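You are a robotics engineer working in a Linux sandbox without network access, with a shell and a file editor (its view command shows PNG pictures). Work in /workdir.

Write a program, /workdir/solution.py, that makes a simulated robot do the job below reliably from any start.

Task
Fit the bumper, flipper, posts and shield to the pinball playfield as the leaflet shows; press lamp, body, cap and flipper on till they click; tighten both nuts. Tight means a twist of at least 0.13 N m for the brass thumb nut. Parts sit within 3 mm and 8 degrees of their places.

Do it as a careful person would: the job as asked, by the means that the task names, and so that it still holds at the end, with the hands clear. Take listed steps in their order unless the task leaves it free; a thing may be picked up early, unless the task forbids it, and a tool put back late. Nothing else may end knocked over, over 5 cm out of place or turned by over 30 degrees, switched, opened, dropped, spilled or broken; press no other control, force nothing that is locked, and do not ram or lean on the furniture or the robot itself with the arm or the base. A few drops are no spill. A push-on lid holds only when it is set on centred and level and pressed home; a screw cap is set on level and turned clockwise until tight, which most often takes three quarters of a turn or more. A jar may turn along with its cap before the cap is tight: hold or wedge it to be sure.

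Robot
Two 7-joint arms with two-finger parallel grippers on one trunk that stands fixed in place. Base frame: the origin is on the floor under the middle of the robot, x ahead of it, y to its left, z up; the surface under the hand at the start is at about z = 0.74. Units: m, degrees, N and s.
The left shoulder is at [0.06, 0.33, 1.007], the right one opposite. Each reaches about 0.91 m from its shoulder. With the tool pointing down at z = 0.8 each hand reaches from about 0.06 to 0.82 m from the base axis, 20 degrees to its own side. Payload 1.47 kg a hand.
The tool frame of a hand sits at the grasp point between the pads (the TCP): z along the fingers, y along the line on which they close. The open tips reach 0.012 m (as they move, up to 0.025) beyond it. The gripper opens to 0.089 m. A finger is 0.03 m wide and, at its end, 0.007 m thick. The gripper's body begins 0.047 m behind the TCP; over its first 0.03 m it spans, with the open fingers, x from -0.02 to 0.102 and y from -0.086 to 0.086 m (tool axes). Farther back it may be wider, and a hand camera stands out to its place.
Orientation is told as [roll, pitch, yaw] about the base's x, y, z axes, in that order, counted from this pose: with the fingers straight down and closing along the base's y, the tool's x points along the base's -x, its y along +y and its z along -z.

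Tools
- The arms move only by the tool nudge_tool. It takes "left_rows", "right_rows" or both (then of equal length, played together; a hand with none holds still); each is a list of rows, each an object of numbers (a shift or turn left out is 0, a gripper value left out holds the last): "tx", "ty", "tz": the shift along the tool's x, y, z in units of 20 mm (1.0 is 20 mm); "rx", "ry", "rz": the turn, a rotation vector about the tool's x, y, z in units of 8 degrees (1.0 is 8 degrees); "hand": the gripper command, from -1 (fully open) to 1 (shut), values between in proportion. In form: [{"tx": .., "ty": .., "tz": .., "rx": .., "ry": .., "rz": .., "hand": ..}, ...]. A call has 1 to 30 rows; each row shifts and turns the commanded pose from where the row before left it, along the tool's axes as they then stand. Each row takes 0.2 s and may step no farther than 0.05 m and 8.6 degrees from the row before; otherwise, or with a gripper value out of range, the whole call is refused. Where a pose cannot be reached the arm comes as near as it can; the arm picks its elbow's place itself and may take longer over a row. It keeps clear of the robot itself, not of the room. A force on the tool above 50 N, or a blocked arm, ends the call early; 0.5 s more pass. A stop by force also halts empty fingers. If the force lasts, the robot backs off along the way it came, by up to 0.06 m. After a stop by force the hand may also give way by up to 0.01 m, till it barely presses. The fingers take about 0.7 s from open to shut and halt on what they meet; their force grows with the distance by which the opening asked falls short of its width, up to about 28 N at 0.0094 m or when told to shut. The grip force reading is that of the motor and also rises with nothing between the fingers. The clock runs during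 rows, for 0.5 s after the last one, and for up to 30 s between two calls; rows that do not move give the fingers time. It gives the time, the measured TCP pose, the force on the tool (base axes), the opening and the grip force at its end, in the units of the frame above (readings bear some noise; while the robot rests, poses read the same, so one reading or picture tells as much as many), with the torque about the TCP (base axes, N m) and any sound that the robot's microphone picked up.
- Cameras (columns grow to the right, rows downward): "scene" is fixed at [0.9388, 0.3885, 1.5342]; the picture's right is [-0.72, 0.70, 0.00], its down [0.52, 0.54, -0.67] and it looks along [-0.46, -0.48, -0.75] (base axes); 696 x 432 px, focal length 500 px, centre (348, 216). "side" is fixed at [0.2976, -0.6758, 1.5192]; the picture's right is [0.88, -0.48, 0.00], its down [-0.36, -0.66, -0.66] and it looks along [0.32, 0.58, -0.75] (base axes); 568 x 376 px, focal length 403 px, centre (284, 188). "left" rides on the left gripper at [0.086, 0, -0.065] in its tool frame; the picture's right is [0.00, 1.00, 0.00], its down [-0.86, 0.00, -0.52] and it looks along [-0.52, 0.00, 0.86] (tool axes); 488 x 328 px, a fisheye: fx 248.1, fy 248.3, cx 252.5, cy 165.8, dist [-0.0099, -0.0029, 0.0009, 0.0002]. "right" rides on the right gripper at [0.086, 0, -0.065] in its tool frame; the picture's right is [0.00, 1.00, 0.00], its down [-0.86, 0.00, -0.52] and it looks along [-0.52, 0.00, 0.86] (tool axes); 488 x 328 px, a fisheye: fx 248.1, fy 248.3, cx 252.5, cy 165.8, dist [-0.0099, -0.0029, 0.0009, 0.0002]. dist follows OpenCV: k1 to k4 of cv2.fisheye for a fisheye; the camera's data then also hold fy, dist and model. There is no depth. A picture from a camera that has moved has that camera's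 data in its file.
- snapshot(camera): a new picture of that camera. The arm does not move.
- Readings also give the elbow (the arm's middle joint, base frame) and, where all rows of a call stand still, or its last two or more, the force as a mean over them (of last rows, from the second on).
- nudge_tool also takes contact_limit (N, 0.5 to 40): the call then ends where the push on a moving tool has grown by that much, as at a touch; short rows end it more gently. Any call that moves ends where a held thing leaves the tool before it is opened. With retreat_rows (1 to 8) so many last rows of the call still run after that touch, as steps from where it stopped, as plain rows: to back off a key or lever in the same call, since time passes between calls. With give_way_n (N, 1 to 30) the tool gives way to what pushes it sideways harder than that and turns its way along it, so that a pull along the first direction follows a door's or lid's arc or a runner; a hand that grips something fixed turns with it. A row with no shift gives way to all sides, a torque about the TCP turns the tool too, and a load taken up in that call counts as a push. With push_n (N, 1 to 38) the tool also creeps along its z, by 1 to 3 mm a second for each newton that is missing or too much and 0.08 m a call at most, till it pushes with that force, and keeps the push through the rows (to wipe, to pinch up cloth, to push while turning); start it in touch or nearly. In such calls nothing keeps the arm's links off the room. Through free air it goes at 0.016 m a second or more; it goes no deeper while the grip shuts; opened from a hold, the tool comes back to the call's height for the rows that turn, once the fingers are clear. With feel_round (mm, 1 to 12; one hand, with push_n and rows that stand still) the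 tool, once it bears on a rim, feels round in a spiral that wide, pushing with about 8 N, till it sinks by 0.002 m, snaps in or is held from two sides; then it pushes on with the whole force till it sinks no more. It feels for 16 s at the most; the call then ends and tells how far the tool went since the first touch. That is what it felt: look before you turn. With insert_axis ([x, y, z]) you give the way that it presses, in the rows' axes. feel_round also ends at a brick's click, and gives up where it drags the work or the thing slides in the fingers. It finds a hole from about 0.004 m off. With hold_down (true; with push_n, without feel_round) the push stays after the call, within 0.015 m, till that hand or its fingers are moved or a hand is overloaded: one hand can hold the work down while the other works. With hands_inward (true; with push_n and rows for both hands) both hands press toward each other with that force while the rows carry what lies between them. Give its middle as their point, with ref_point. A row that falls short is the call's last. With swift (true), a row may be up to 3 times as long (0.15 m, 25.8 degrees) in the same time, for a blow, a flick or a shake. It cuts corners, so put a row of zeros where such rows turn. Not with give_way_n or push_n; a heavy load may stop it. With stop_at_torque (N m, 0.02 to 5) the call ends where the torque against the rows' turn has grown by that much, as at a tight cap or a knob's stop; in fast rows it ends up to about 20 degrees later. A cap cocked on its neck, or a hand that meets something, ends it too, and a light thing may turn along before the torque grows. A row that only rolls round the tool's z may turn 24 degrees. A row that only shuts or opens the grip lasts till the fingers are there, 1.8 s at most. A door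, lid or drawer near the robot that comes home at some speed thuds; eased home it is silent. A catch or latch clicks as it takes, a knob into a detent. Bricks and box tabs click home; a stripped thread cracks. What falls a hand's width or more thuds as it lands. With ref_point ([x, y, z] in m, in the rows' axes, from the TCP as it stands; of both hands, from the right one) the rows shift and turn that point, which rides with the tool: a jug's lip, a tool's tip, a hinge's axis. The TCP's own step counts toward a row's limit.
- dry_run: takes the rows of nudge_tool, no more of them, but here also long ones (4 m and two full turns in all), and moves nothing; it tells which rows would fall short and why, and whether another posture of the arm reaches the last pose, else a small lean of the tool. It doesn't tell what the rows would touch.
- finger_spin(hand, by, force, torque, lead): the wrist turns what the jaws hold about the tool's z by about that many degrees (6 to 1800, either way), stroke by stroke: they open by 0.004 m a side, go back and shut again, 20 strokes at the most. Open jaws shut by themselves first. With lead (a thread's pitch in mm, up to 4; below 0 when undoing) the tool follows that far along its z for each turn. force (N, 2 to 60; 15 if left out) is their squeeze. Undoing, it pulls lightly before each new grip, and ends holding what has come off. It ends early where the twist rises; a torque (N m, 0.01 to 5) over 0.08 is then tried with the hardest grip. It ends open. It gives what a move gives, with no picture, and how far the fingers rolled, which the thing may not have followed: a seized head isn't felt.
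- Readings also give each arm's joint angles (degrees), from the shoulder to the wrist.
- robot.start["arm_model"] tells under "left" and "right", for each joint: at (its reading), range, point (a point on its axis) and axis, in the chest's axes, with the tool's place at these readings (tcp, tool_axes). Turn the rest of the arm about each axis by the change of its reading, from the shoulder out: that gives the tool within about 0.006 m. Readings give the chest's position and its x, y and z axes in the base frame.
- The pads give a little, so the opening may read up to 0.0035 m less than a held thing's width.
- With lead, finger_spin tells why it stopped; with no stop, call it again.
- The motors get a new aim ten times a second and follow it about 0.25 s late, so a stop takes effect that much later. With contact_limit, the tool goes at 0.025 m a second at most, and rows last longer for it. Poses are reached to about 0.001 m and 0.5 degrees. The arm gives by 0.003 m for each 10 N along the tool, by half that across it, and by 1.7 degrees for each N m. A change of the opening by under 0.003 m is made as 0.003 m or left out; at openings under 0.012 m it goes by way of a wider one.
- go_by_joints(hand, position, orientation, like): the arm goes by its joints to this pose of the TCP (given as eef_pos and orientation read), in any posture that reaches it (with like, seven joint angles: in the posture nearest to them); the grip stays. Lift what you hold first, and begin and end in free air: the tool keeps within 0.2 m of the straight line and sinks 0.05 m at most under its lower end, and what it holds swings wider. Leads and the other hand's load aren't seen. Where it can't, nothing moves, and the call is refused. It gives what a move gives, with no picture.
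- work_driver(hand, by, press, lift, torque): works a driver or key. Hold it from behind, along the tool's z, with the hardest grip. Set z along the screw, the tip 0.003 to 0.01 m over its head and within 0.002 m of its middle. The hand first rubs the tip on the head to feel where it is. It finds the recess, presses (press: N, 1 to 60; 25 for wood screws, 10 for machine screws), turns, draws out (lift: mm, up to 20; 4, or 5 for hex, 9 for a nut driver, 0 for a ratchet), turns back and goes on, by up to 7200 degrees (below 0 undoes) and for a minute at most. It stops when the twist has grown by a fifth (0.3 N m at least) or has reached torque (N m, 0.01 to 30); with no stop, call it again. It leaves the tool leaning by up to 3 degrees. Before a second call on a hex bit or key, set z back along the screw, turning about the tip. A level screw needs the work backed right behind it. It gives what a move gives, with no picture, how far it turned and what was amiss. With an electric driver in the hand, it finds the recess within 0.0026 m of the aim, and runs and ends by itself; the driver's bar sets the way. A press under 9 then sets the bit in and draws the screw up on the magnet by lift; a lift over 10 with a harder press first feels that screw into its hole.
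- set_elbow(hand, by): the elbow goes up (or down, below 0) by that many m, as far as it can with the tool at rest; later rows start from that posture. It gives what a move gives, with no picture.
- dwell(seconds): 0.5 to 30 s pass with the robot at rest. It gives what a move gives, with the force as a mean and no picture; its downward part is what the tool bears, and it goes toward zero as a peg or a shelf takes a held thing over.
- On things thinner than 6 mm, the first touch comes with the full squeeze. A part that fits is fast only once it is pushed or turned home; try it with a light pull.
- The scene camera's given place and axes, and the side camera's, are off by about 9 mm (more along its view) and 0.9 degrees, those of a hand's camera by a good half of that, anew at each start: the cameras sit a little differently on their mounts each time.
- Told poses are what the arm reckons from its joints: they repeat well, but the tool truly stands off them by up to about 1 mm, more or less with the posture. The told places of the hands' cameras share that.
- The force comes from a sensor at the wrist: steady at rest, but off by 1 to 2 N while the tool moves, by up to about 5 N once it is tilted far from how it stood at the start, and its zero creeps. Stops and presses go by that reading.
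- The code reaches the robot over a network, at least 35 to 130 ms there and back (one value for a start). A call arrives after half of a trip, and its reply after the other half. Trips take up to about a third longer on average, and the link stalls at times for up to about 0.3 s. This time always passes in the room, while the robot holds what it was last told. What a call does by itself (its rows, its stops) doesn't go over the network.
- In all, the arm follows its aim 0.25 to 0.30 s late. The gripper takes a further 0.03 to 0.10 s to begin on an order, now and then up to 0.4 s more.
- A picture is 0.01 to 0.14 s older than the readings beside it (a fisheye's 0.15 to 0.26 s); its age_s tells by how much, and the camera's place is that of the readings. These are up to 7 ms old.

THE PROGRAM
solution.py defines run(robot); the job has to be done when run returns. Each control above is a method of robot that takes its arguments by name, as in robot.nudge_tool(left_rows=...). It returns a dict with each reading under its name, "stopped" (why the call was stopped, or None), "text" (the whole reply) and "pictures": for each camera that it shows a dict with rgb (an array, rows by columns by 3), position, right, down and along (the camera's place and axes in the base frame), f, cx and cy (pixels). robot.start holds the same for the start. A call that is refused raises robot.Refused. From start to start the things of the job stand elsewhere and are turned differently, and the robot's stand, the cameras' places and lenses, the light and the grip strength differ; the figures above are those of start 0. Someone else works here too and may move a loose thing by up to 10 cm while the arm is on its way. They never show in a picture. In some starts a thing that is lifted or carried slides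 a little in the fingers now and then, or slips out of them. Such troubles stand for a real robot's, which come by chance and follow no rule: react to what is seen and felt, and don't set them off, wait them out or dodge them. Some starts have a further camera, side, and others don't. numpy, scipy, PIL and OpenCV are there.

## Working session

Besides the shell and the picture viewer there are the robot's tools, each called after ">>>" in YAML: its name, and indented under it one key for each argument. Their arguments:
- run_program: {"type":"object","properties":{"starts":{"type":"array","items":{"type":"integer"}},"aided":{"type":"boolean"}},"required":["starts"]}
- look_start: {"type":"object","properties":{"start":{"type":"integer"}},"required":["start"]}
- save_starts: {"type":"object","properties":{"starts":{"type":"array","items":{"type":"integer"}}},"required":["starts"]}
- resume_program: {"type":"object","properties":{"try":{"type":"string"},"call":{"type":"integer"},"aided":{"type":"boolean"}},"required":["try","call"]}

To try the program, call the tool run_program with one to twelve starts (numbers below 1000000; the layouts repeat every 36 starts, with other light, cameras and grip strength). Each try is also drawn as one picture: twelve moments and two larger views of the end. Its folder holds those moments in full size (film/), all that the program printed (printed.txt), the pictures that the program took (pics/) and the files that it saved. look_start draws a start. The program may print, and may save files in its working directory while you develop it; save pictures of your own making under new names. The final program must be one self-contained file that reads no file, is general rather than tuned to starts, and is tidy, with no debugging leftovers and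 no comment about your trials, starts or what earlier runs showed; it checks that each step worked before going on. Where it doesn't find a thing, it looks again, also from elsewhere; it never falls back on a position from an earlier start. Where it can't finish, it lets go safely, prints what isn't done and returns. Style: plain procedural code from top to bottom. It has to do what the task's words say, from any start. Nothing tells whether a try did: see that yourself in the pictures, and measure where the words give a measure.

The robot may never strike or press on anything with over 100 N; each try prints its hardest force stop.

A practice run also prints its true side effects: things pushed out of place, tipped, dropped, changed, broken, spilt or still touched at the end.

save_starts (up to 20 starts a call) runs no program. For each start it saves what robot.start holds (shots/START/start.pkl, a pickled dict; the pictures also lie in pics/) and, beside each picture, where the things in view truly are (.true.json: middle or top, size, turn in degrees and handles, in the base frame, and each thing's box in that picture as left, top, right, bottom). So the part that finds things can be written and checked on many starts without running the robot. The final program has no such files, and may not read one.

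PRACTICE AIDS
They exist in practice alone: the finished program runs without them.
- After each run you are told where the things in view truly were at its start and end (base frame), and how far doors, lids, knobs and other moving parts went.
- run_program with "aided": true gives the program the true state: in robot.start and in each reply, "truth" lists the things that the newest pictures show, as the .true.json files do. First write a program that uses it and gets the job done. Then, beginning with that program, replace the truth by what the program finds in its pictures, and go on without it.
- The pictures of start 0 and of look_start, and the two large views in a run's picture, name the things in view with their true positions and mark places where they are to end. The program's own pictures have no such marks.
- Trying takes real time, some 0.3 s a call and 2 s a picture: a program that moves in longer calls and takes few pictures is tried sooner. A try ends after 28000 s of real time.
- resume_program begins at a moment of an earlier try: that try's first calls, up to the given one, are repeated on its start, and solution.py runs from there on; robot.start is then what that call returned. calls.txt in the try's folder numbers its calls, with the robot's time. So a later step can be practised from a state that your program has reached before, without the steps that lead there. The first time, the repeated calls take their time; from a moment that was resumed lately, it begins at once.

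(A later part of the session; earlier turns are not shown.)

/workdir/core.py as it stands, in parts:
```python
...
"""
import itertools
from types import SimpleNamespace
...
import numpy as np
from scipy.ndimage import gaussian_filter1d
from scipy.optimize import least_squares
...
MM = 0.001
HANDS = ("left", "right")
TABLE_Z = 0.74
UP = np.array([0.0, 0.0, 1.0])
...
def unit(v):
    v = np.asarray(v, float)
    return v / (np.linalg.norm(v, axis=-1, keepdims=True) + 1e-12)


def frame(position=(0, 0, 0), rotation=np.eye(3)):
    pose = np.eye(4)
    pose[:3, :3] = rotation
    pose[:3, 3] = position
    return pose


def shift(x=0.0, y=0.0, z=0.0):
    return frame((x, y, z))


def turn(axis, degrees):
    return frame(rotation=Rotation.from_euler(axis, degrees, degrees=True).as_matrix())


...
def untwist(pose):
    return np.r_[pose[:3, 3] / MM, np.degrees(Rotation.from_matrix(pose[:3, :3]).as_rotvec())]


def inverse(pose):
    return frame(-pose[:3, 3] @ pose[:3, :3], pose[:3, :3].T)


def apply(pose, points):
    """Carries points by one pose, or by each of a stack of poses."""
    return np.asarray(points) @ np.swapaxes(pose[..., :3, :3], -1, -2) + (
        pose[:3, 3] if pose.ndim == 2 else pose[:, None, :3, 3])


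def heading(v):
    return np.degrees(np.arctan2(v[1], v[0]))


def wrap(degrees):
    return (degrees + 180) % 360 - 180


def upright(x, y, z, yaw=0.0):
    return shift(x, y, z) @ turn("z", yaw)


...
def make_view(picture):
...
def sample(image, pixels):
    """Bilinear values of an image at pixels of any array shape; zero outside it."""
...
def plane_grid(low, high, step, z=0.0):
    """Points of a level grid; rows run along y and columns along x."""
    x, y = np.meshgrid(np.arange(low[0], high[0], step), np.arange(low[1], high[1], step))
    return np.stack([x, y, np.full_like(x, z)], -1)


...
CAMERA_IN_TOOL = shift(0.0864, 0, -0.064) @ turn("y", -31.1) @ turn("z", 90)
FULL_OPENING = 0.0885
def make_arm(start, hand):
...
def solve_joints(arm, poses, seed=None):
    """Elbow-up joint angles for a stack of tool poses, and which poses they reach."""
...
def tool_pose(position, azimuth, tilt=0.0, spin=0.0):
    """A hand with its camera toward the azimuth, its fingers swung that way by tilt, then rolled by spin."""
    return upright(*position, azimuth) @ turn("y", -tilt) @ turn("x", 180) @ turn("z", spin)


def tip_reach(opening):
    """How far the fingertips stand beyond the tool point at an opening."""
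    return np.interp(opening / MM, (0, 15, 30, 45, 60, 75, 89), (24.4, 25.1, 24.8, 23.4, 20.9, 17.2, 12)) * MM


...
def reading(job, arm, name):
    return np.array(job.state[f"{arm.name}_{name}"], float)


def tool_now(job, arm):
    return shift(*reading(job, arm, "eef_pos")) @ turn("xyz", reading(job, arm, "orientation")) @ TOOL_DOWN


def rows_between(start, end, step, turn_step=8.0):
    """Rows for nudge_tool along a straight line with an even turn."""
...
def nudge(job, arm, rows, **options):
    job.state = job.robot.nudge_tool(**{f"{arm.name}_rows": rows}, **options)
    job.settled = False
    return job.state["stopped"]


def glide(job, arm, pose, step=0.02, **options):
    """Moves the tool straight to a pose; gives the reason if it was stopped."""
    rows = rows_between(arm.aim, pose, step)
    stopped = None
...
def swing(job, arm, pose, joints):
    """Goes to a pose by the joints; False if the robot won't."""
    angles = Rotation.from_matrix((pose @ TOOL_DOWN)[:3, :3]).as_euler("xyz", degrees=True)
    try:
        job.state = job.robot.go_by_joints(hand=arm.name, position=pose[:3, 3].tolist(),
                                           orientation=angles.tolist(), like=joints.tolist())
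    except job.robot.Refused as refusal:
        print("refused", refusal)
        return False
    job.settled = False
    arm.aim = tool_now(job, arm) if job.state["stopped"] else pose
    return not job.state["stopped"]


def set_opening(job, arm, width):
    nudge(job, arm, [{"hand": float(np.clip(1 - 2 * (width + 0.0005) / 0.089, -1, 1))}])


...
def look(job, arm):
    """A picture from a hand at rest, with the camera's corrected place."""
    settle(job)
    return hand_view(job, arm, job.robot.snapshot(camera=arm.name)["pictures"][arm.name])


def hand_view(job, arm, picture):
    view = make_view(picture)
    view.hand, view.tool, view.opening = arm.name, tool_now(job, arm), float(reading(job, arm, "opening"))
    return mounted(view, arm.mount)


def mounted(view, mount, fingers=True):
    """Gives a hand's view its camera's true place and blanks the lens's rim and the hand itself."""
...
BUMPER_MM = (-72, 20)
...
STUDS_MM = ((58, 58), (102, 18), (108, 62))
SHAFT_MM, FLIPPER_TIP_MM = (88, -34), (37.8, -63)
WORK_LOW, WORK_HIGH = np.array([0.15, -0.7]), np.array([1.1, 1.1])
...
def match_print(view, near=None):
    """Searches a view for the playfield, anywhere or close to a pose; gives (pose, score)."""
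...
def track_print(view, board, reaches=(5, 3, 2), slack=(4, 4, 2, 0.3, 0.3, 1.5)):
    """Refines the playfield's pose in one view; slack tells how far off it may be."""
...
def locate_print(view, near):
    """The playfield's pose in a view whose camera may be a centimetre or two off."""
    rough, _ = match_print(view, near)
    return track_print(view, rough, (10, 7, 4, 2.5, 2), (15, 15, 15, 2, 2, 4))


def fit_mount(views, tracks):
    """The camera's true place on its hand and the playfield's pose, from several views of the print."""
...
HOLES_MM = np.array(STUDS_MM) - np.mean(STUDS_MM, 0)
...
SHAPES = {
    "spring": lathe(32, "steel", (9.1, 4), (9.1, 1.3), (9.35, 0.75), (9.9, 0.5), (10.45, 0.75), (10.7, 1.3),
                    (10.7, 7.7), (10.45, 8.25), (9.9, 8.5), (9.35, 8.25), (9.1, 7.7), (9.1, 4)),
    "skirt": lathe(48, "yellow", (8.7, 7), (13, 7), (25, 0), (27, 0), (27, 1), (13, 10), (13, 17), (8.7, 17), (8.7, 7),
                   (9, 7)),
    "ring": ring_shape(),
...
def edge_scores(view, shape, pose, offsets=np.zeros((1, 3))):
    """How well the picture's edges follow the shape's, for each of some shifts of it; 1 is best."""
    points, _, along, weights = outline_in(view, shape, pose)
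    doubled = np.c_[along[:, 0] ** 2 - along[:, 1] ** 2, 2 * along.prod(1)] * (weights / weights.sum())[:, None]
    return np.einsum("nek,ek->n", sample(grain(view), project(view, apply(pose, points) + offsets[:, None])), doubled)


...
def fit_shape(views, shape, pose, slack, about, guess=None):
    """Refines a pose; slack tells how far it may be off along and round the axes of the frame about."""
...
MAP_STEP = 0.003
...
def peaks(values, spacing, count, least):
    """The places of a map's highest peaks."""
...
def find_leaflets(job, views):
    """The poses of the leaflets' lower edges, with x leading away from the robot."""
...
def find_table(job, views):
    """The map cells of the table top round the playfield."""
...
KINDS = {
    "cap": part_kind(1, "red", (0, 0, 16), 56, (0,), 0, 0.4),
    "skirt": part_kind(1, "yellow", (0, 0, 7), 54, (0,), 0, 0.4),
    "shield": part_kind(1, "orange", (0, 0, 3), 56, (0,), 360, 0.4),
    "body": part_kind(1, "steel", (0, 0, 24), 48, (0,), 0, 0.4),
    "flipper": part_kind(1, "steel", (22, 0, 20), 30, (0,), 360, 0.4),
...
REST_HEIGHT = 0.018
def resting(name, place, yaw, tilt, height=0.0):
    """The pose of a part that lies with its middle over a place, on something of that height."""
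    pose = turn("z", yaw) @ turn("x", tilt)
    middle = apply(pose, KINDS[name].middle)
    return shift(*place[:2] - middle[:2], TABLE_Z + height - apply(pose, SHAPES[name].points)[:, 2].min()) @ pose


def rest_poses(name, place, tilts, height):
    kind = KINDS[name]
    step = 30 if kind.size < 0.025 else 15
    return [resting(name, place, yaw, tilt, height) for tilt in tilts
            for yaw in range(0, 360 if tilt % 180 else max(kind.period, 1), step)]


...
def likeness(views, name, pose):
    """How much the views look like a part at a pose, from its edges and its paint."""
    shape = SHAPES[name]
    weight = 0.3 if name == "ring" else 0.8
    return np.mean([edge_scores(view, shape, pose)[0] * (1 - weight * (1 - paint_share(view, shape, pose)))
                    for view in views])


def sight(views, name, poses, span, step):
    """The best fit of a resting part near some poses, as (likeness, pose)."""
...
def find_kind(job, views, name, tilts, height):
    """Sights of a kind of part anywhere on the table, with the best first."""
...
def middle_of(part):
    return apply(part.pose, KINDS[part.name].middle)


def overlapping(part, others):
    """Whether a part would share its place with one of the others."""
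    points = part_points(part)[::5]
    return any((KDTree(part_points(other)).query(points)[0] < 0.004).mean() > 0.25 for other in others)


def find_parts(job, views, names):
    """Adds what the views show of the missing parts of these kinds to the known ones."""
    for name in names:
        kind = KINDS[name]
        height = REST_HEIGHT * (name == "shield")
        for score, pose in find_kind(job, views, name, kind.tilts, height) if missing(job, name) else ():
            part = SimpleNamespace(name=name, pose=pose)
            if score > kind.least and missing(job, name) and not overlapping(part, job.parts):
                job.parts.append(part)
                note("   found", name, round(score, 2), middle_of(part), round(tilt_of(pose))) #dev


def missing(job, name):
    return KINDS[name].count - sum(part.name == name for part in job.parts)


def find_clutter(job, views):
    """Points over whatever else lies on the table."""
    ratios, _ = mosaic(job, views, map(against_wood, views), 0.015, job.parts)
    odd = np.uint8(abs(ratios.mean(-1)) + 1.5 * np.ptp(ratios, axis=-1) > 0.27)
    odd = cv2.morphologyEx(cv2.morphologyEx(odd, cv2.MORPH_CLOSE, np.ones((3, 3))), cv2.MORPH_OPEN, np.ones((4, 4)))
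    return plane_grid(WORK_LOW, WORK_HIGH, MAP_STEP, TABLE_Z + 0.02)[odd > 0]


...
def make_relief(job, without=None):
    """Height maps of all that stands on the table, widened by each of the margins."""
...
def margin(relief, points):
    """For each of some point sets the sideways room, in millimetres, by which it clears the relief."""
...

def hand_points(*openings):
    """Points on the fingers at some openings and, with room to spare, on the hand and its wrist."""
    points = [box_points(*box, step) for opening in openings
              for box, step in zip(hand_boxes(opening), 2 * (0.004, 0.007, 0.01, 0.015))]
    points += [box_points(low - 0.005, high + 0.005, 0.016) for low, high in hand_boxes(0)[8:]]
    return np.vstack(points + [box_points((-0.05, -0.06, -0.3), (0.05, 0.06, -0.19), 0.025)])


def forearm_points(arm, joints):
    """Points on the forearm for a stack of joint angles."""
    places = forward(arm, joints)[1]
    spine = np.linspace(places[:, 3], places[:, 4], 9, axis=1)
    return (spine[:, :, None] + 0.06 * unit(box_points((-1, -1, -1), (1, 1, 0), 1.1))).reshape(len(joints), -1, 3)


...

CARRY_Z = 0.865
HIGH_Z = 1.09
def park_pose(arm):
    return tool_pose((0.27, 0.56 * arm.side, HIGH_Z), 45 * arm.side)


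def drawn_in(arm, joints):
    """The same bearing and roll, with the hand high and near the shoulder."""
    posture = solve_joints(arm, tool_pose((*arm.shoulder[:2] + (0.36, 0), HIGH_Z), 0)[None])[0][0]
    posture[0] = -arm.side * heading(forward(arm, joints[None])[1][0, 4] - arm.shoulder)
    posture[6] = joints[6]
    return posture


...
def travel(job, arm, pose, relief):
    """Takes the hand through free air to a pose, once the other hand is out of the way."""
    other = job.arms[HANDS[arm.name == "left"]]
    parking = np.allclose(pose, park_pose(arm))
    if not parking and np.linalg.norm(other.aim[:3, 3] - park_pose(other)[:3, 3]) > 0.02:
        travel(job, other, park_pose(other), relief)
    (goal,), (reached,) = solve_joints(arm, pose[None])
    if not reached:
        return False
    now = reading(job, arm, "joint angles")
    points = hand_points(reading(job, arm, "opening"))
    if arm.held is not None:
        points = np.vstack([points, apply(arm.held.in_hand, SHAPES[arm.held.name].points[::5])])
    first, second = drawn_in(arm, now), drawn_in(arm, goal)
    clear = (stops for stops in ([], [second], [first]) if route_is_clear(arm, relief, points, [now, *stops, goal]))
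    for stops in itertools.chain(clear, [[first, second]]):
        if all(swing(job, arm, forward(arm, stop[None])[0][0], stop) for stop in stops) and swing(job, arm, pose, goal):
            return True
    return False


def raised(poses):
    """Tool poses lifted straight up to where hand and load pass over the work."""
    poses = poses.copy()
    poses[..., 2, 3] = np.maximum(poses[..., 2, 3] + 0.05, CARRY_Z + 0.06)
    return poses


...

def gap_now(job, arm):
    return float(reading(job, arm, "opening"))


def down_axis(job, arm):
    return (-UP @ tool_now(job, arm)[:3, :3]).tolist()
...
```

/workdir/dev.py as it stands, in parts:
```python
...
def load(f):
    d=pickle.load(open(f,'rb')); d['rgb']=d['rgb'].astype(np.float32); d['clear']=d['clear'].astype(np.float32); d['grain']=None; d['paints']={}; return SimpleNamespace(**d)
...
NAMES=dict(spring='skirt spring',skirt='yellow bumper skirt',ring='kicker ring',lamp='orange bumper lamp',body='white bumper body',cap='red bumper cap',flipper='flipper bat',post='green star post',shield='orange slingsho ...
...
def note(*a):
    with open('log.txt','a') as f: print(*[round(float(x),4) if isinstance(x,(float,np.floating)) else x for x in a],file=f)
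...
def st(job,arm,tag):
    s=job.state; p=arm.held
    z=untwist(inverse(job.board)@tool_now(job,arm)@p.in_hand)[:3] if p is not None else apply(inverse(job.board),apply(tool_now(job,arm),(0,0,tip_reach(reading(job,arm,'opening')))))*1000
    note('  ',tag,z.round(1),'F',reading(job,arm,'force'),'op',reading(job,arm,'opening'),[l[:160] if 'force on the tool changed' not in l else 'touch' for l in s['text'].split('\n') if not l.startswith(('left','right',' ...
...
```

View /workdir/v/m.png

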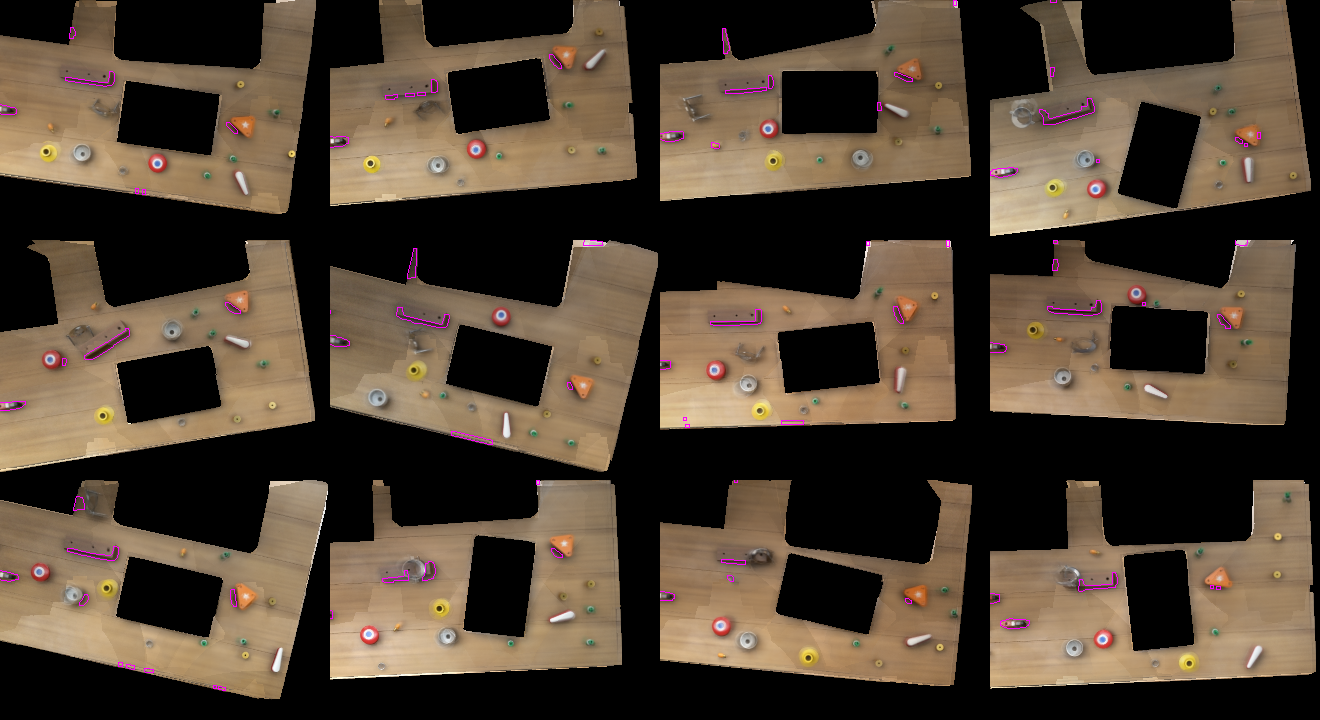

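```bash
cd /workdir && cat > src/h_plan.py <<'E'


# ---------------------------------------------------------------- choosing how to hold a part

def grip(point, width, depth, azimuths=(90, 270), floor=1.5, cost=0.0, tilts=(0, 180)):
    """Where the pads take a part that rests within a range of tilts, in its own frame and in millimetres.

    The tips reach a depth past the point and stay above the floor; the camera faces one of the azimuths.
    """
    return SimpleNamespace(point=np.array(point) * MM, width=width * MM, depth=depth * MM, azimuths=azimuths,
                           floor=floor * MM, cost=cost, tilts=tilts)


def shield_grip(corner):
    """From a corner of the shield to the side across from it."""
    first, second = np.delete(HOLES_MM, corner, 0)
    along = unit(second - first)
    across = first + along * ((HOLES_MM[corner] - first) @ along) - HOLES_MM[corner]
    return grip((*HOLES_MM[corner] + across / 2, 1.5), np.linalg.norm(across) + 19.4, 6,
                (heading(along), heading(-along)), floor=-12)


GRIPS = {
    "spring": [grip((0, 0, 5.5), 21.4, 4)],
    "skirt": [grip((0, 0, 14.5), 25.6, 5, floor=9.5)],
    "ring": [grip((0, 0, 42.5), 74, 7), grip((0, 0, 42.5), 56, 7, (0, 180, 30, -30, 150, 210), tilts=(0, 10)),
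             grip((0, 24, 41.2), 5, 5, (0, 180), cost=2, tilts=(45, 70))],
    "lamp": [grip((0, 0, 16.5), 12.8, 5)],
    "body": [grip((0, 0, 25), 48, 6)],
    "cap": [grip((0, 0, 11), 55.7, 5)],
    "flipper": [grip((0, 0, 10), 24.1, 6, (0, 180)), grip((26, 0, 10), 77, 6, cost=1.5)],
    "post": [grip((0, 0, 14), 15, 7)],
    "shield": [shield_grip(corner) for corner in (0, 1)],
    "nut": [grip((0, 0, 9), 19.3, 5)],
}
TILTS = (0, 10, -10, 20, -20, 28.5, -28.5, 36, -36, 45, 57, 64)


def tilt_of(pose):
    return np.degrees(np.arccos(np.clip(pose[2, 2], -1, 1)))


def holds_of(part):
    """The ways to hold a part as it lies, with the simplest first; each has the tool's pose in the part's frame."""
    holds = []
    level = tilt_of(part.pose) < 8
    for spot in GRIPS[part.name]:
        if not spot.tilts[0] <= tilt_of(part.pose) <= spot.tilts[1]:
            continue
        point, tip = apply(part.pose, spot.point), tip_reach(spot.width)
        floor = max(TABLE_Z + 1.5 * MM, level * (part.pose[2, 3] + spot.floor))
        azimuths = spot.azimuths[:1] if level and KINDS[part.name].period == 0 else spot.azimuths
        for azimuth, tilt in itertools.product(azimuths, TILTS):
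            options = []
            for aside in np.array((0, 4, -4, 8, -8, 11, -11, 12.5, -12.5)) * MM:
                tool = tool_pose(point, heading(part.pose[:, 0]) + azimuth, tilt) @ shift(aside, 0, spot.depth - tip)
                tool[2, 3] += max(floor - apply(tool, [(-0.015, 0, tip), (0.015, 0, tip)])[:, 2].min(), 0)
                x, _, z = apply(inverse(tool), point)
                inset = min(0.015 - abs(x), tip - z)
                local = inverse(part.pose) @ tool
                if inset > 1.5 * MM:
                    options.append((0.004 / inset + abs(x) / 0.05 + (tilt / 60) ** 2 + (180 - tilt_of(local)) / 30, local))
            for cost, local in sorted(options, key=lambda option: option[0])[:1 if level else 3]:
                holds += [SimpleNamespace(tool=local, point=spot.point, width=spot.width, cost=spot.cost + cost + extra,
                                          opening=min(spot.width + play, FULL_OPENING))
                          for play, extra in ((0.014, 0), (0.007, 1))]
    return sorted(holds, key=lambda hold: hold.cost)


def variants(name, pose):
    """The poses in which a part is just the same."""
    step = KINDS[name].period or (15 if abs(pose[2, 2]) > 0.99 else 180)
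    return np.array([pose @ turn("z", yaw) for yaw in range(0, 360, step)])


def efforts(arm, relief, tools, points):
    """How hard it is for an arm to take each of some tool poses; endless where it lacks reach or room."""
    outward = tools.copy()
    outward[:, :3, 3] += 0.012 * unit((tools[:, :3, 3] - 0.25 * tools[:, :3, 2] - arm.shoulder) * (1, 1, 0))
    joints, reached = solve_joints(arm, np.concatenate([outward, raised(outward)]))
    usable = np.flatnonzero(reached.reshape(2, -1).all(0))
    costs = np.full(len(tools), np.inf)
    if len(usable):
        joints = joints[usable]
        room = margin(relief, np.hstack([apply(tools[usable], points), forearm_points(arm, joints)]))
        spare = np.minimum(joints - arm.limits[:, 0], arm.limits[:, 1] - joints).min(1)
        costs[usable] = np.where((room > 0) & (spare > 8), 4 / np.maximum(room, 1), np.inf)
        costs[usable] += (joints[:, 6] / 250) ** 2 + (joints[:, 4] / 90) ** 2 + (15 / spare) ** 2
    return costs


def easiest(job, relief, tools, opening, extra=0.0):
    """The arm and the tool pose that are the least effort, or (None, None)."""
    costs = np.array([efforts(arm, relief, tools, hand_points(opening)) + extra + 0.3 * is_parked(arm)
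                      for arm in job.arms.values()])
    hand, best = np.unravel_index(costs.argmin(), costs.shape)
    return (job.arms[HANDS[hand]], tools[best]) if np.isfinite(costs.min()) else (None, None)


def plan_move(job, relief, part, goals, limit=np.inf, sweep=0):
    """The easiest way for one hand to take a part to one of some poses, or None.

    At the goal the hand must be free to go round by the sweep.
    """
    best = None
    starts = variants(part.name, part.pose) if abs(part.pose[2, 2]) > 0.99 else part.pose[None]
    for hold in holds_of(part):
        points = hand_points(hold.width, hold.opening)
        for arm in job.arms.values():
            first = efforts(arm, relief, starts @ hold.tool, points) if hold.cost + 0.5 < limit else [np.inf]
            if hold.cost + min(first) + 0.25 < limit:
                second = maximum_filter1d(efforts(arm, relief, goals @ hold.tool, points), sweep // 15 + 1, mode="wrap")
                if hold.cost + min(first) + min(second) < limit:
                    limit = hold.cost + min(first) + min(second)
                    best = SimpleNamespace(arm=arm, part=part, hold=hold, start=starts[np.argmin(first)], relief=relief,
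                                           goal=goals[np.argmin(second)], cost=limit, direct=True)
    return best


def free_spots(job, relief):
    """Places on the bare table with room round them, as near as may be to both arms."""
    grid = plane_grid(WORK_LOW, WORK_HIGH, MAP_STEP)[..., :2]
    bare = np.uint8((sample(relief[0], (grid - WORK_LOW) / MM) < TABLE_Z + MM) & (job.table > 0))
    room = np.minimum(cv2.distanceTransform(bare, cv2.DIST_L2, 5) * MAP_STEP, 0.065)
    return peaks(np.float32(room * (1 - 0.6 * np.linalg.norm(grid - (0.42, 0), axis=-1))), 0.25, 3, 0.025)


def plan_set_down(job, relief, part, goals, limit, sweep):
    """The easiest way to lay a part elsewhere on the table so that it can be fitted from there, or None."""
    stages = []
    tilt = KINDS[part.name].tilts[0]
    for spot in free_spots(job, relief):
        for pose in rest_poses(part.name, spot, (tilt,), 0.0, 45):
            onward = plan_move(job, relief, SimpleNamespace(name=part.name, pose=pose), goals,
                               min([limit - 1.5] + [cost + 2 for cost, _ in stages]), sweep)
            stages += [(onward.cost, pose)] if onward else []
    best = None
    for cost, pose in sorted(stages, key=lambda stage: stage[0]):
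        plan = plan_move(job, relief, part, variants(part.name, shift(z=MM) @ pose), limit - cost)
        if plan:
            best, plan.direct, limit = plan, False, cost + plan.cost
    return best


def plan_step(job, step, parts):
    """How to bring one of some loose parts to its seat, directly or by way of the table."""
    goals = variants(step.name, job.board @ step.seat @ shift(z=step.drop))
    reliefs = [make_relief(job, part) for part in parts]
    for sweep in (90, 30) if step.name == "nut" else (0,):
        plans = [plan_move(job, relief, part, goals, np.inf, sweep) for relief, part in zip(reliefs, parts)]
        plan = min(filter(None, plans), key=lambda plan: plan.cost, default=None)
        for relief, part in zip(reliefs, parts):
            plan = plan or plan_set_down(job, relief, part, goals, np.inf, sweep)
        if plan:
            return plan
    return None


# ---------------------------------------------------------------- the leaflet's steps

def leaflet_step(name, at, seat, entry, yaw=0, drop=0.0, click=False):
    """A part's place on the playfield, with its heights in millimetres: seated, and on meeting its pin.

    It may be let go by the drop above its seat.
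    """
    return SimpleNamespace(name=name, seat=upright(*np.array((*at, seat)) * MM, yaw), rise=(entry - seat) * MM,
                           drop=drop * MM, click=click, part=None, done=False)


def leaflet_steps():
    return [leaflet_step("spring", BUMPER_MM, 0, 33),
            leaflet_step("skirt", BUMPER_MM, 2.8, 33),
            leaflet_step("ring", BUMPER_MM, -14.3, 6),
            leaflet_step("lamp", BUMPER_MM, 24.7, 33, drop=4.5, click=True),
            leaflet_step("body", BUMPER_MM, 21, 51, drop=1.3, click=True),
            leaflet_step("cap", BUMPER_MM, 46.2, 52, drop=1.3, click=True),
            leaflet_step("flipper", SHAFT_MM, 1.9, 17, yaw=210, drop=1.3, click=True),
            *(leaflet_step("post", stud, 0, 36) for stud in STUDS_MM),
            leaflet_step("shield", np.mean(STUDS_MM, 0), 24, 36),
            *(leaflet_step("nut", stud, 27, 36) for stud in STUDS_MM[1:])]
E
python3 - <<'E'
s=open('src/a_base.py').read()
s=s.replace("import gaussian_filter1d","import gaussian_filter1d, maximum_filter1d")
open('src/a_base.py','w').write(s)
s=open('src/f_find.py').read()
s=s.replace('''def rest_poses(name, place, tilts, height):
    kind = KINDS[name]
    step = 30 if kind.size < 0.025 else 15
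''','''def rest_poses(name, place, tilts, height, step=15):
    kind = KINDS[name]
''')
a=s.index('def find_parts'); b=s.index('def missing')
s=s[:a]+'''def find_parts(job, views, name):
    """Adds what the views show of the missing parts of a kind to the known ones; gives the doubtful places."""
    kind = KINDS[name]
    doubtful = []
    for score, pose in find_kind(job, views, name, kind.tilts, REST_HEIGHT * (name == "shield")):
        part = SimpleNamespace(name=name, pose=pose)
        if missing(job, name) and not overlapping(part, job.parts):
            (job.parts if score > kind.least else doubtful).append(part)
            note("   found" if score > kind.least else "   doubt", name, round(score, 2), middle_of(part), round(tilt_of(pose))) #dev
    return [middle_of(part) for part in doubtful]


'''+s[b:]
open('src/f_find.py','w').write(s)
s=open('src/g_room.py').read()
s=s.replace('''def drawn_in(''','''def is_parked(arm):
    return np.linalg.norm(arm.aim[:3, 3] - park_pose(arm)[:3, 3]) < 0.02


def drawn_in(''').replace('''    parking = np.allclose(pose, park_pose(arm))
    if not parking and np.linalg.norm(other.aim[:3, 3] - park_pose(other)[:3, 3]) > 0.02:''','''    if not is_parked(other) and not np.allclose(pose, park_pose(arm)):''')
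s=s.replace("CARRY_Z = 0.865","CARRY_Z = 0.925").replace("CARRY_Z + 0.06","CARRY_Z")
s=s.replace("def hand_points(*openings):","@functools.cache\ndef hand_points(*openings):").replace('hand_points(reading(job, arm, "opening"))','hand_points(round(gap_now(job, arm), 3))')
open('src/g_room.py','w').write(s)
s=open('src/a_base.py').read()
s=s.replace("import itertools","import functools\nimport itertools")
open('src/a_base.py','w').write(s)
s=open('src/b_arm.py').read()
s=s.replace('''    job.settled = False
    return job.state["stopped"]


def glide''','''    job.settled = False
    job.clicked |= "snap" in job.state["text"] or "click" in job.state["text"]
    heard(job) #dev
    return job.state["stopped"]


def glide''').replace('''    except job.robot.Refused as refusal:
        print("refused", refusal)
''','''    except job.robot.Refused:
        note("   refused", reading(job, arm, "joint angles"), joints.round()) #dev
''').replace('''def tool_now(''','''def gap_now(job, arm):
    return float(reading(job, arm, "opening"))


def tool_now(''').replace('float(reading(job, arm, "opening"))\n    return mounted','gap_now(job, arm)\n    return mounted')
s=s.replace('''    job.settled = False
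    arm.aim = tool_now(job, arm) if job.state["stopped"] else pose''','''    job.settled = False
    heard(job) #dev
    arm.aim = tool_now(job, arm) if job.state["stopped"] else pose''')
open('src/b_arm.py','w').write(s)
E
cat > src/i_look.py <<'E'


# ---------------------------------------------------------------- looking round

def find_board(job):
    """A first rough pose of the playfield, from the pictures at hand or else from over the table."""
    pictures = job.robot.start["pictures"]
    job.board, score = max((match_print(make_view(pictures[hand])) for hand in HANDS), key=lambda match: match[1])
    for arm, y in itertools.product(job.arms.values(), (0.1, 0.35)):
        pose = tool_pose((0.5, y * arm.side, HIGH_Z), 0, 31)
        if score < 0.35 and travel(job, arm, pose, make_relief(job)):
            job.board, score = max((job.board, score), match_print(look(job, arm)), key=lambda match: match[1])
    note("board", score) #dev
    return score > 0.25


def calibrate(job, arm):
    """Finds where a hand's camera truly sits by viewing the print from several sides; gives the views."""
    centre = job.board[:3, 3]
    outward = unit((centre - arm.shoulder) * (1, 1, 0))
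    relief = make_relief(job)
    views = []
    for tilts, spins, distance in (((5, 15, 25, 35), (-90, 0, 90), 0.13), ((35, 45, 55), (90, 0, -90), 0.15)):
        poses = np.array([tool_pose(centre, heading(outward), tilt) @ shift(z=-distance) for tilt in tilts])
        pose = poses[solve_joints(arm, frame(0.02 * outward) @ poses)[1].argmax()]
        views += [look(job, arm) for spin in spins if travel(job, arm, pose @ turn("z", spin), relief)]
    tracks = [locate_print(view, job.board) for view in views]
    good = [(view, track) for view, track in zip(views, tracks) if track.share > 0.4]
    if len(good) >= 3:
        arm.mount, board = fit_mount(*zip(*good))
        job.board = upright(*board[:3, 3], heading(board[:, 0]))
    note("calib", arm.name, len(good), untwist(arm.mount).round(1)) #dev
    return [mounted(view, arm.mount) for view in views]


def sweep_table(job, arm, aside=0.0):
    """Views of the table round the playfield, as far as it lies on an arm's side."""
    relief = make_relief(job)
    lanes = [y for y in job.board[1, 3] + aside + np.array((-0.32, -0.11, 0.11, 0.32)) if y * arm.side > 0]
    poses = [tool_pose((0.42, y, 0.93), 0, 31) for y in lanes] + [tool_pose((0.66, y, 0.93), 0, 40) for y in lanes[::-1]]
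    return [look(job, arm) for pose in poses if travel(job, arm, pose, relief)]


def survey(job):
    """Calibrates both cameras and maps the table with all that lies on it."""
    views = []
    for arm in job.arms.values():
        set_opening(job, arm, 0)
        views += calibrate(job, arm) + sweep_table(job, arm)
    for view in views: keep(job, "survey", view) #dev
    job.leaflets = find_leaflets(job, views)
    job.table = find_table(job, views)
    doubtful = {name: find_parts(job, views, name) for name in KINDS}
    for name, places in doubtful.items():
        look_closer(job, name, places)
    job.clutter = find_clutter(job, views)


def look_at(job, point, count=2):
    """Close views of a point from different sides."""
    relief = make_relief(job)
    angles = np.array(list(itertools.product(range(0, 360, 30), (5, 20, 35, 50))))
    tools = np.array([tool_pose(point, *pair) for pair in angles]) @ frame(-apply(CAMERA_IN_TOOL, (0, -0.04, 0.22)))
    extra = angles[:, 1] / 40
    views = []
    for _ in range(count):
        arm, tool = easiest(job, relief, tools, 0.0, extra)
        if arm is not None and travel(job, arm, tool, relief):
            if gap_now(job, arm) > 0.002:
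                set_opening(job, arm, 0)
            views.append(look(job, arm))
            keep(job, "close", views[-1]) #dev
            extra = extra + 3 * np.maximum(1 - abs(wrap(angles[:, 0] - heading(tool[:, 0]))) / 120, 0)
    return views


def look_closer(job, name, places):
    """Looks for the missing parts of a kind at some places, one after the other."""
    for place in places[:3]:
        views = look_at(job, place) if missing(job, name) else []
        if views:
            find_parts(job, views, name)


def find_again(job, name, places):
    """Looks for missing parts first where they may be and then all over the table."""
    look_closer(job, name, places)
    for aside in (0.0, -0.07):
        if missing(job, name):
            views = []
            for arm in job.arms.values():
                set_opening(job, arm, 0)
                views += sweep_table(job, arm, aside)
            for view in views: keep(job, "again", view) #dev
            look_closer(job, name, find_parts(job, views, name))


def forget(job, part):
    job.parts = [other for other in job.parts if other is not part]


def follow_board(job, view):
    """Brings the playfield's pose up to date from a view."""
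    track = track_print(view, job.board, (8, 5, 3, 2), (4, 4, 0.3, 0.05, 0.05, 1.5))
    note("   board", track.count, round(track.share, 2), untwist(inverse(job.board) @ track.pose).round(1)) #dev
    if track.count > 80:
        job.board = upright(*track.pose[:3, 3], heading(track.pose[:, 0]))
        for step in job.steps:
            if step.part is not None:
                step.part.pose = job.board @ step.seat
    return track.count > 80
E
rm src/i_hand.py
cat > src/j_hand.py <<'E'


# ---------------------------------------------------------------- taking and setting down

def sink_to(job, arm, pose, heights):
    """Comes down over a pose by stages, each of which makes up for the sideways miss of the one before."""
    miss = np.zeros(2)
    for height in heights:
        glide(job, arm, shift(*-miss, height) @ pose, step=0.01)
        miss += 0.7 * (tool_now(job, arm) - pose)[:2, 3]
    return shift(*-miss) @ pose


def touch_down(job, arm, pose):
    return glide(job, arm, pose, 0.002, contact_limit=3)


def lift(job, arm, height):
    glide(job, arm, shift(z=height) @ arm.aim)


def bear_down(job, arm, rest, push):
    """One step toward pushing straight down with a force; rest is the force that is read in free air."""
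    force = reading(job, arm, "force") - rest
    glide(job, arm, shift(*0.27 * MM * force[:2], 0.5 * MM * (force[2] - push)) @ arm.aim, 0.002)
    return (reading(job, arm, "force") - rest)[2]


def holding(job, arm):
    return arm.held is not None and gap_now(job, arm) > 0.0015 and abs(gap_now(job, arm) - arm.held.hold.width) < 0.004


def let_go(job, arm):
    part, arm.held = arm.held, None
    part.pose = tool_now(job, arm) @ part.in_hand
    set_opening(job, arm, part.hold.opening)


def take(job, plan):
    """Picks a part up as planned; False if it isn't there or doesn't stay in the fingers."""
    arm, part, hold = plan.arm, plan.part, plan.hold
    set_opening(job, arm, hold.opening)
    if not travel(job, arm, raised(plan.start @ hold.tool), plan.relief):
        return False
    glide(job, arm, shift(z=0.045) @ plan.start @ hold.tool)
    view = look(job, arm)
    score, part.pose = sight([view], part.name, [plan.start], 0.008, 0.001)
    note("   resight", round(score, 2), untwist(inverse(plan.start) @ part.pose).round(1)) #dev
    keep(job, "pre", view, part) #dev
    if score > KINDS[part.name].least + 0.1:
        glide(job, arm, sink_to(job, arm, part.pose @ hold.tool, (0.03,)), 0.004, contact_limit=5)
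        if job.state["stopped"]: st(job, arm, "down") #dev
        set_opening(job, arm, 0)
        part.hold, part.in_hand = hold, inverse(tool_now(job, arm)) @ part.pose
        part.in_hand[1, 3] -= apply(part.in_hand, hold.point)[1]
        arm.held = part
        if not holding(job, arm):
            st(job, arm, "grip") #dev
            let_go(job, arm)
    lift(job, arm, raised(plan.start @ hold.tool)[2, 3] - arm.aim[2, 3])
    return holding(job, arm)


def set_down(job, arm, pose, relief):
    """Lays the held part on the table."""
    tool = pose @ inverse(arm.held.in_hand)
    if not travel(job, arm, raised(tool), relief) or not holding(job, arm):
        return False
    glide(job, arm, shift(z=0.02) @ tool)
    touch_down(job, arm, shift(z=-0.003) @ tool)
    st(job, arm, "set down") #dev
    part, kept = arm.held, holding(job, arm)
    let_go(job, arm)
    part.pose = resting(part.name, middle_of(part), heading(pose[:, 2]) + 90 if pose[2, 2] < 0.99 else heading(pose[:, 0]), tilt_of(pose))
    glide(job, arm, raised(tool))
    return kept


def see_in_hand(job, arm, view):
    """Finds how the held part sits in the fingers; it may have turned or slid down between them."""
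    part, shape = arm.held, SHAPES[arm.held.name]
    mounted(view, arm.mount, fingers=False)
    pose = view.tool @ part.in_hand
    about = upright(*apply(pose, part.hold.point), heading(view.tool[:, 1]) + 90)
    long = KINDS[part.name].period > 0
    turns = itertools.product((0,), (0, 4, -4, 8, -8, 12, -12), (0, 3, -3)) if long else [(0, 0, 0)]
    guesses = [about @ twist((0, 0, 0, *angles)) @ inverse(about) @ pose for angles in turns]
    guesses.sort(key=lambda guess: -edge_scores(view, shape, guess)[0])
    slack = (1, 0.6, 0.4, 1, 4, 2) if long else (0.5, 0.3, 0.3, 0.3, 0.5, 0.3)
    score, fitted = max((fit_shape([view], shape, pose, slack, about, guess) for guess in guesses[:3]),
                        key=lambda fit: fit[0])
    note("   inhand", round(score, 2), untwist(inverse(about) @ fitted @ inverse(pose) @ about).round(1), true_offset(job, part.name, pose, about)) #dev
    part.pose, part.in_hand = fitted, inverse(view.tool) @ fitted
    keep(job, "hov", view, part, nominal=pose, about=about) #dev
    return score


def feel_way(job, arm, rest):
    """Lets the held part feel round for its pin, and eases off again."""
    nudge(job, arm, [{}] * 3, push_n=6, feel_round=3.5, insert_axis=(-UP @ arm.aim[:3, :3]).tolist())
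    st(job, arm, "feel") #dev
    for _ in range(5):
        if np.linalg.norm(reading(job, arm, "force") - rest) > 1.2:
            bear_down(job, arm, rest, 0.3)
    arm.aim = tool_now(job, arm)


def set_on(job, plan, step):
    """Threads the held part onto its pin and lowers it to its seat."""
    arm, part = plan.arm, plan.part
    seat = shift(z=-step.drop) @ inverse(job.board) @ plan.goal
    enough = NUT_RUN + 1.6 * MM if step.name == "nut" else step.drop + 1.5 * MM
    if not travel(job, arm, raised(plan.goal @ plan.hold.tool), plan.relief):
        return False
    for _ in range(3):
        if not holding(job, arm):
            return False
        glide(job, arm, shift(z=max(step.rise + 0.01, 0.025)) @ job.board @ seat @ inverse(part.in_hand))
        view = look(job, arm)
        if not follow_board(job, view) or not holding(job, arm):
            return False
        see_in_hand(job, arm, view)
        end = sink_to(job, arm, job.board @ seat @ inverse(part.in_hand), step.rise + np.array((0.007, 0.003)))
        rest = reading(job, arm, "force")
        for felt in range(3):
            touch_down(job, arm, shift(z=end[2, 3] - arm.aim[2, 3] + max(step.drop - 0.001, 0) - 0.002) @ arm.aim)
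            st(job, arm, "touch") #dev
            if not holding(job, arm) or tool_now(job, arm)[2, 3] - end[2, 3] < enough:
                return holding(job, arm)
            if felt < 2:
                feel_way(job, arm, rest)
        lift(job, arm, end[2, 3] + step.rise + 0.01 - arm.aim[2, 3])
    return False


# ---------------------------------------------------------------- pressing and tightening

MOST_PUSH = 43
NUT_RUN = 5.3 * MM
NUT_PITCH = 0.85 * MM
NUT_TWIST = 0.19


def press_home(job, step):
    """Presses a seated part with the fingertips, ever harder, until it clicks."""
    opening = 0.044 if step.name == "body" else 0.0
    relief = make_relief(job, step.part)
    top = apply(step.seat, (0, 0, SHAPES[step.name].points[:, 2].max() + MM))
    angles = list(itertools.product(range(0, 360, 15), (0, 12, 24, 36)))
    tools = np.array([tool_pose(top, azimuth, tilt) @ shift(0.0145 * (tilt > 0), 0, -tip_reach(opening))
                      for azimuth, tilt in angles])
    arm, tool = easiest(job, relief, shift(z=0.005) @ job.board @ tools, opening, np.array(angles)[:, 1] / 6)
    if arm is None or not travel(job, arm, raised(tool), make_relief(job)):
        return False
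    tool = inverse(job.board) @ shift(z=-0.005) @ tool
    set_opening(job, arm, opening)
    glide(job, arm, shift(z=0.03) @ job.board @ tool)
    if not follow_board(job, look(job, arm)):
        return False
    tool = sink_to(job, arm, job.board @ tool, (0.012, 0.006))
    rest = reading(job, arm, "force")
    touched = touch_down(job, arm, shift(z=-0.005) @ tool)
    st(job, arm, "top") #dev
    start, push = arm.aim, 0.0
    for _ in range(24 if touched and tool_now(job, arm)[2, 3] - tool[2, 3] < 0.003 else 0):
        if job.clicked or push > MOST_PUSH - 2:
            break
        push = bear_down(job, arm, rest, min(push + 4.5, MOST_PUSH))
        st(job, arm, "push") #dev
    glide(job, arm, start, 0.003)
    st(job, arm, "eased") #dev
    lift(job, arm, 0.05)
    return job.clicked


def screw(job, arm, axis, angle, pitch=0.0, pace=8, **options):
    """Turns the hand clockwise round an upright axis, sinking by the pitch for each turn."""
    count = int(abs(angle) / pace - 1e-6) + 1
    row = frame(axis) @ upright(0, 0, -pitch * angle / count / 360, -angle / count) @ frame(-axis)
    stopped = nudge(job, arm, rows_between(arm.aim, row @ arm.aim, 1, pace + 0.1) * count, **options)
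    aim = np.linalg.matrix_power(row, count) @ arm.aim
    arm.aim = tool_now(job, arm) if stopped else aim
    return angle - (heading(arm.aim[:, 1]) - heading(aim[:, 1]) + 60) % 360 + 60


def twist_now(job, arm, axis):
    lever = reading(job, arm, "eef_pos") - axis
    return (reading(job, arm, "ft_torque") + np.cross(lever, reading(job, arm, "force")))[2]


def tighten(job, plan):
    """Runs the held nut down its stud stroke by stroke and twists it tight; the hand ends open."""
    arm, nut = plan.arm, plan.part
    axis = apply(arm.aim, apply(nut.in_hand, nut.hold.point) * (1, 0, 1))
    opening = nut.hold.width + 0.007
    yaws = np.arange(-240, 241, 8)
    tools = np.array([frame(axis) @ turn("z", -yaw) @ frame(-axis) @ arm.aim for yaw in yaws])
    barred = yaws[~np.isfinite(efforts(arm, plan.relief, tools, hand_points(opening)))]
    first = max([-128, *barred[barred < 0]]) + 8
    last = min([first + 248, *barred[barred > 0]]) - 8
    note("   strokes", first, last) #dev
    at = turned = twist = 0.0
    while twist < NUT_TWIST and turned < 1.5 * 360 * NUT_RUN / NUT_PITCH:
        pitch = NUT_PITCH * (turned < 360 * NUT_RUN / NUT_PITCH)
        stroke = screw(job, arm, axis, last - at, pitch, stop_at_torque=0.08)
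        snug = job.state["stopped"]
        at, turned = at + stroke, turned + max(stroke, 20)
        st(job, arm, f"stroke {turned:.0f} {twist_now(job, arm, axis):.3f}") #dev
        set_opening(job, arm, opening)
        at += screw(job, arm, axis, first - at, pace=20, swift=True)
        rest = twist_now(job, arm, axis)
        set_opening(job, arm, 0)
        while snug and twist < NUT_TWIST and at < min(first + 40, last):
            at += screw(job, arm, axis, 2.5)
            twist = twist_now(job, arm, axis) - rest
            note(f"     twist {at - first:.1f} {twist:.3f}", reading(job, arm, "force")) #dev
    return twist >= NUT_TWIST and turned > 0.7 * 360 * NUT_RUN / NUT_PITCH
E
cat > src/k_run.py <<'E'


# ---------------------------------------------------------------- the job

def loose_parts(job, name):
    return [part for part in job.parts if part.name == name and all(part is not step.part for step in job.steps)]


def fit_part(job, step):
    """One go at bringing a part to its seat; what goes astray is looked for again."""
    if step.name == "ring":
        for part in loose_parts(job, "ring"):
            forget(job, part)
            look_closer(job, "ring", [middle_of(part)])
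    if not loose_parts(job, step.name):
        find_again(job, step.name, [])
    plan = plan_step(job, step, loose_parts(job, step.name))
    if plan is None:
        note(step.name, "NO PLAN") #dev
        return False
    arm, part = plan.arm, plan.part
    note(step.name, arm.name, "direct" if plan.direct else "STAGE", round(plan.cost, 1), "tilts", round(180 - tilt_of(plan.start @ plan.hold.tool)), round(180 - tilt_of(plan.goal @ plan.hold.tool)), "t", job.state["clock"]) #dev
    job.clicked = False
    placed = take(job, plan) and (set_on(job, plan, step) if plan.direct else set_down(job, arm, plan.goal, plan.relief))
    if placed and plan.direct:
        step.done = tighten(job, plan) if step.name == "nut" else not step.click
        let_go(job, arm)
        lift(job, arm, 0.05)
        step.part = part
        view = look(job, arm)
        follow_board(job, view)
        keep(job, "post", view, part) #dev
        note("   seated", round(likeness([view], part.name, part.pose), 2), true_offset(job, part.name, part.pose, part.pose)) #dev
    elif not placed:
        note("   LOST", gap_now(job, arm)) #dev
        if holding(job, arm):
            set_down(job, arm, plan.start, plan.relief)
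        arm.held = None
    lift(job, arm, max(CARRY_Z - arm.aim[2, 3], 0))
    if not placed:
        forget(job, part)
        find_again(job, step.name, [np.r_[arm.aim[:2, 3], TABLE_Z]])
    return True


def carry_out(job, step):
    """Does one step of the leaflet; False if it can't be done."""
    for _ in range(6):
        if step.part is None and not fit_part(job, step):
            break
        if step.part is not None and step.click:
            step.done = press_home(job, step)
        if step.part is not None:
            break
    return step.done


def run(robot):
    arms = {hand: make_arm(robot.start, hand) for hand in HANDS}
    job = SimpleNamespace(robot=robot, state=robot.start, settled=False, clicked=False, arms=arms, steps=leaflet_steps(),
                          board=None, parts=[], leaflets=[], clutter=np.zeros((0, 3)),
                          table=np.ones(plane_grid(WORK_LOW, WORK_HIGH, MAP_STEP).shape[:2], np.uint8))
    begin_dev(job) #dev
    for arm in arms.values():
        arm.aim = tool_now(job, arm)
    if find_board(job):
        survey(job)
        for step in job.steps:
            checkpoint(job) #dev
            if not carry_out(job, step):
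                note("FAILED", step.name) #dev
                if step.name not in ("spring", "skirt", "ring", "lamp", "body", "cap", "flipper"): #dev
                    break #dev
        for arm in arms.values():
            travel(job, arm, park_pose(arm), make_relief(job))
    undone = [step.name for step in job.steps if not step.done]
    print("Not done: " + ", ".join(undone) if undone else "All parts are fitted.")
    end_dev(job) #dev
E
cat >> dev.py <<'E'
class Tap:
    "counts calls and remembers the newest truth"
    def __init__(s,robot): s.r=robot; s.start=robot.start; s.Refused=robot.Refused; s.truth=robot.start.get('truth',[]); s.n=0
    def __getattr__(s,k):
        def f(**a):
            s.n+=1; r=getattr(s.r,k)(**a)
            if k=='snapshot': s.truth=r.get('truth',[])
            return r
        return f
T0=time.time()
def begin_dev(job): job.robot=Tap(job.robot)
def heard(job):
    l=[l[:110] for l in job.state['text'].split('\n') if l.startswith('heard') and 'snap' not in l or l.startswith('stopped') and 'as much as was asked' not in l and 'it sank' not in l]
    if l: note('   !!',job.robot.n,l)
BOX={'flipper':apply(inverse(shift(0.0222,0.0125)@turn('z',210)),(0,0,0.011)),'shield':(-0.0063,-0.006,0.0015),'ring':(0,0,0.022),'spring':(0,0,0.0045)}
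def true_offset(job,name,pose,about):
    c=apply(pose,BOX.get(name,(0,0,SHAPES[name].points[:,2].max()/2)))
    T=[t for t in job.robot.truth if t['name']==NAMES[name]]
    if not T: return ''
    t=min(T,key=lambda t:np.linalg.norm(t['centre']-c)); return f"true {((t['centre']-c)@about[:3,:3]*1e3).round(1)} tilt {t['tilt']}"
def checkpoint(job):
    d={k:v for k,v in vars(job).items() if k not in('robot','state')}
    pickle.dump(d,open(f'job_{job.robot.n:03}.pk','wb'))
def end_dev(job):
    note('END',[s.name for s in job.steps if not s.done],'clock',job.state['clock'],'real',round(time.time()-T0),'cpu',round(time.process_time()))
_keep=keep
def keep(job,tag,view,part=None,**k): _keep(job,tag,view,part,truth=job.robot.truth,**k)
for f in (begin_dev,heard,true_offset,checkpoint,end_dev,keep): setattr(builtins,f.__name__,f)
E
sed -i 's/return twist(x\[:6\]), guess @ twist(x\[6:12\]), .*/return twist(x[:6]), guess @ twist(x[6:12])/' src/d_calib.py
./build.sh
cat > mk.sh <<'E'
# development build: one file with the dev hooks in
cd /workdir; ./build.sh
(echo 'import sys; sys.path.insert(0,"/workdir"); import dev'; cat core.py) > solution.py
python3 -m pyflakes core.py 2>/dev/null | grep -Ev "'(note|st|keep|heard|true_offset|checkpoint|begin_dev|end_dev)'"
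E
sh mk.sh
cat > t25.py <<'E'
from dev import *
st0=pickle.load(open('shots/0/start.pkl','rb'))
for s in map(int,sys.argv[1:]):
    job=pickle.load(open(f'v/job{s}.pkl','rb')); job.arms={h:make_arm(st0,h) for h in HANDS}; job.steps=leaflet_steps()
    out=[]
    for sp in job.steps:
        for k in range(3):
            c=loose_parts(job,sp.name); t0=time.time()
            pl=plan_step(job,sp,c)
            if pl is None: out.append(f'{sp.name}:NONE({time.time()-t0:.0f}s)'); break
            a=pl.start@pl.hold.tool; b=pl.goal@pl.hold.tool
            if pl.cost>3.7 or not pl.direct: out.append(f'{sp.name}:{"" if pl.direct else "STAGE "}{pl.arm.name[0]} {pl.cost:.1f} {np.degrees(np.arcsin(a[2,0])):.0f}/{np.degrees(np.arcsin(b[2,0])):.0f}({time.time()-t0:.0f}s)')
            if pl.direct: sp.part=pl.part; pl.part.pose=job.board@sp.seat; break
            pose=pl.goal; pl.part.pose=resting(sp.name,apply(pose,KINDS[sp.name].middle),heading(pose[:, 2]) + 90 if pose[2, 2] < 0.99 else heading(pose[:, 0]), tilt_of(pose))
    print(s,'; '.join(out),flush=True)
E
python3 t25.py 0 1 2 3 4 5 & python3 t25.py 6 7 8 9 10 11; wait
```

```text
0 ring:r 4.6 -29/29(2s); lamp:l 5.6 -0/90(1s)
1 lamp:l 5.6 0/90(1s); flipper:STAGE r 2.4 20/20(9s); shield:NONE(2s); nut:r 4.2 36/36(0s)
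2 lamp:NONE(0s); shield:r 4.0 -10/-10(1s)
3 lamp:l 6.2 -0/90(2s)
4 ring:l 5.5 0/57(2s); lamp:l 6.1 64/-26(1s); shield:NONE(2s)
5 lamp:l 5.7 -0/90(3s); cap:r 3.8 10/10(1s)
6 lamp:STAGE l 6.7 28/29(62s); lamp:l 4.9 64/-26(1s)
7 spring:r 4.3 10/10(1s); lamp:l 5.3 64/-26(1s); cap:NONE(3s); post:NONE(3s); shield:r 5.0 -0/0(2s)
8 ring:NONE(102s); lamp:STAGE r 5.7 -10/-10(62s); lamp:l 5.6 0/90(2s); shield:r 4.8 0/0(1s)
9 lamp:l 5.4 -0/90(1s); shield:r 5.3 36/36(1s); nut:l 4.6 28/28(1s)
10 spring:NONE(0s); lamp:l 5.3 64/-26(1s)
11 lamp:STAGE l 4.7 20/20(44s); lamp:l 4.6 64/-26(1s); post:r 5.6 57/57(1s); shield:l 3.9 20/20(1s); nut:r 4.9 45/45(1s); nut:l 5.2 45/45(1s)
```

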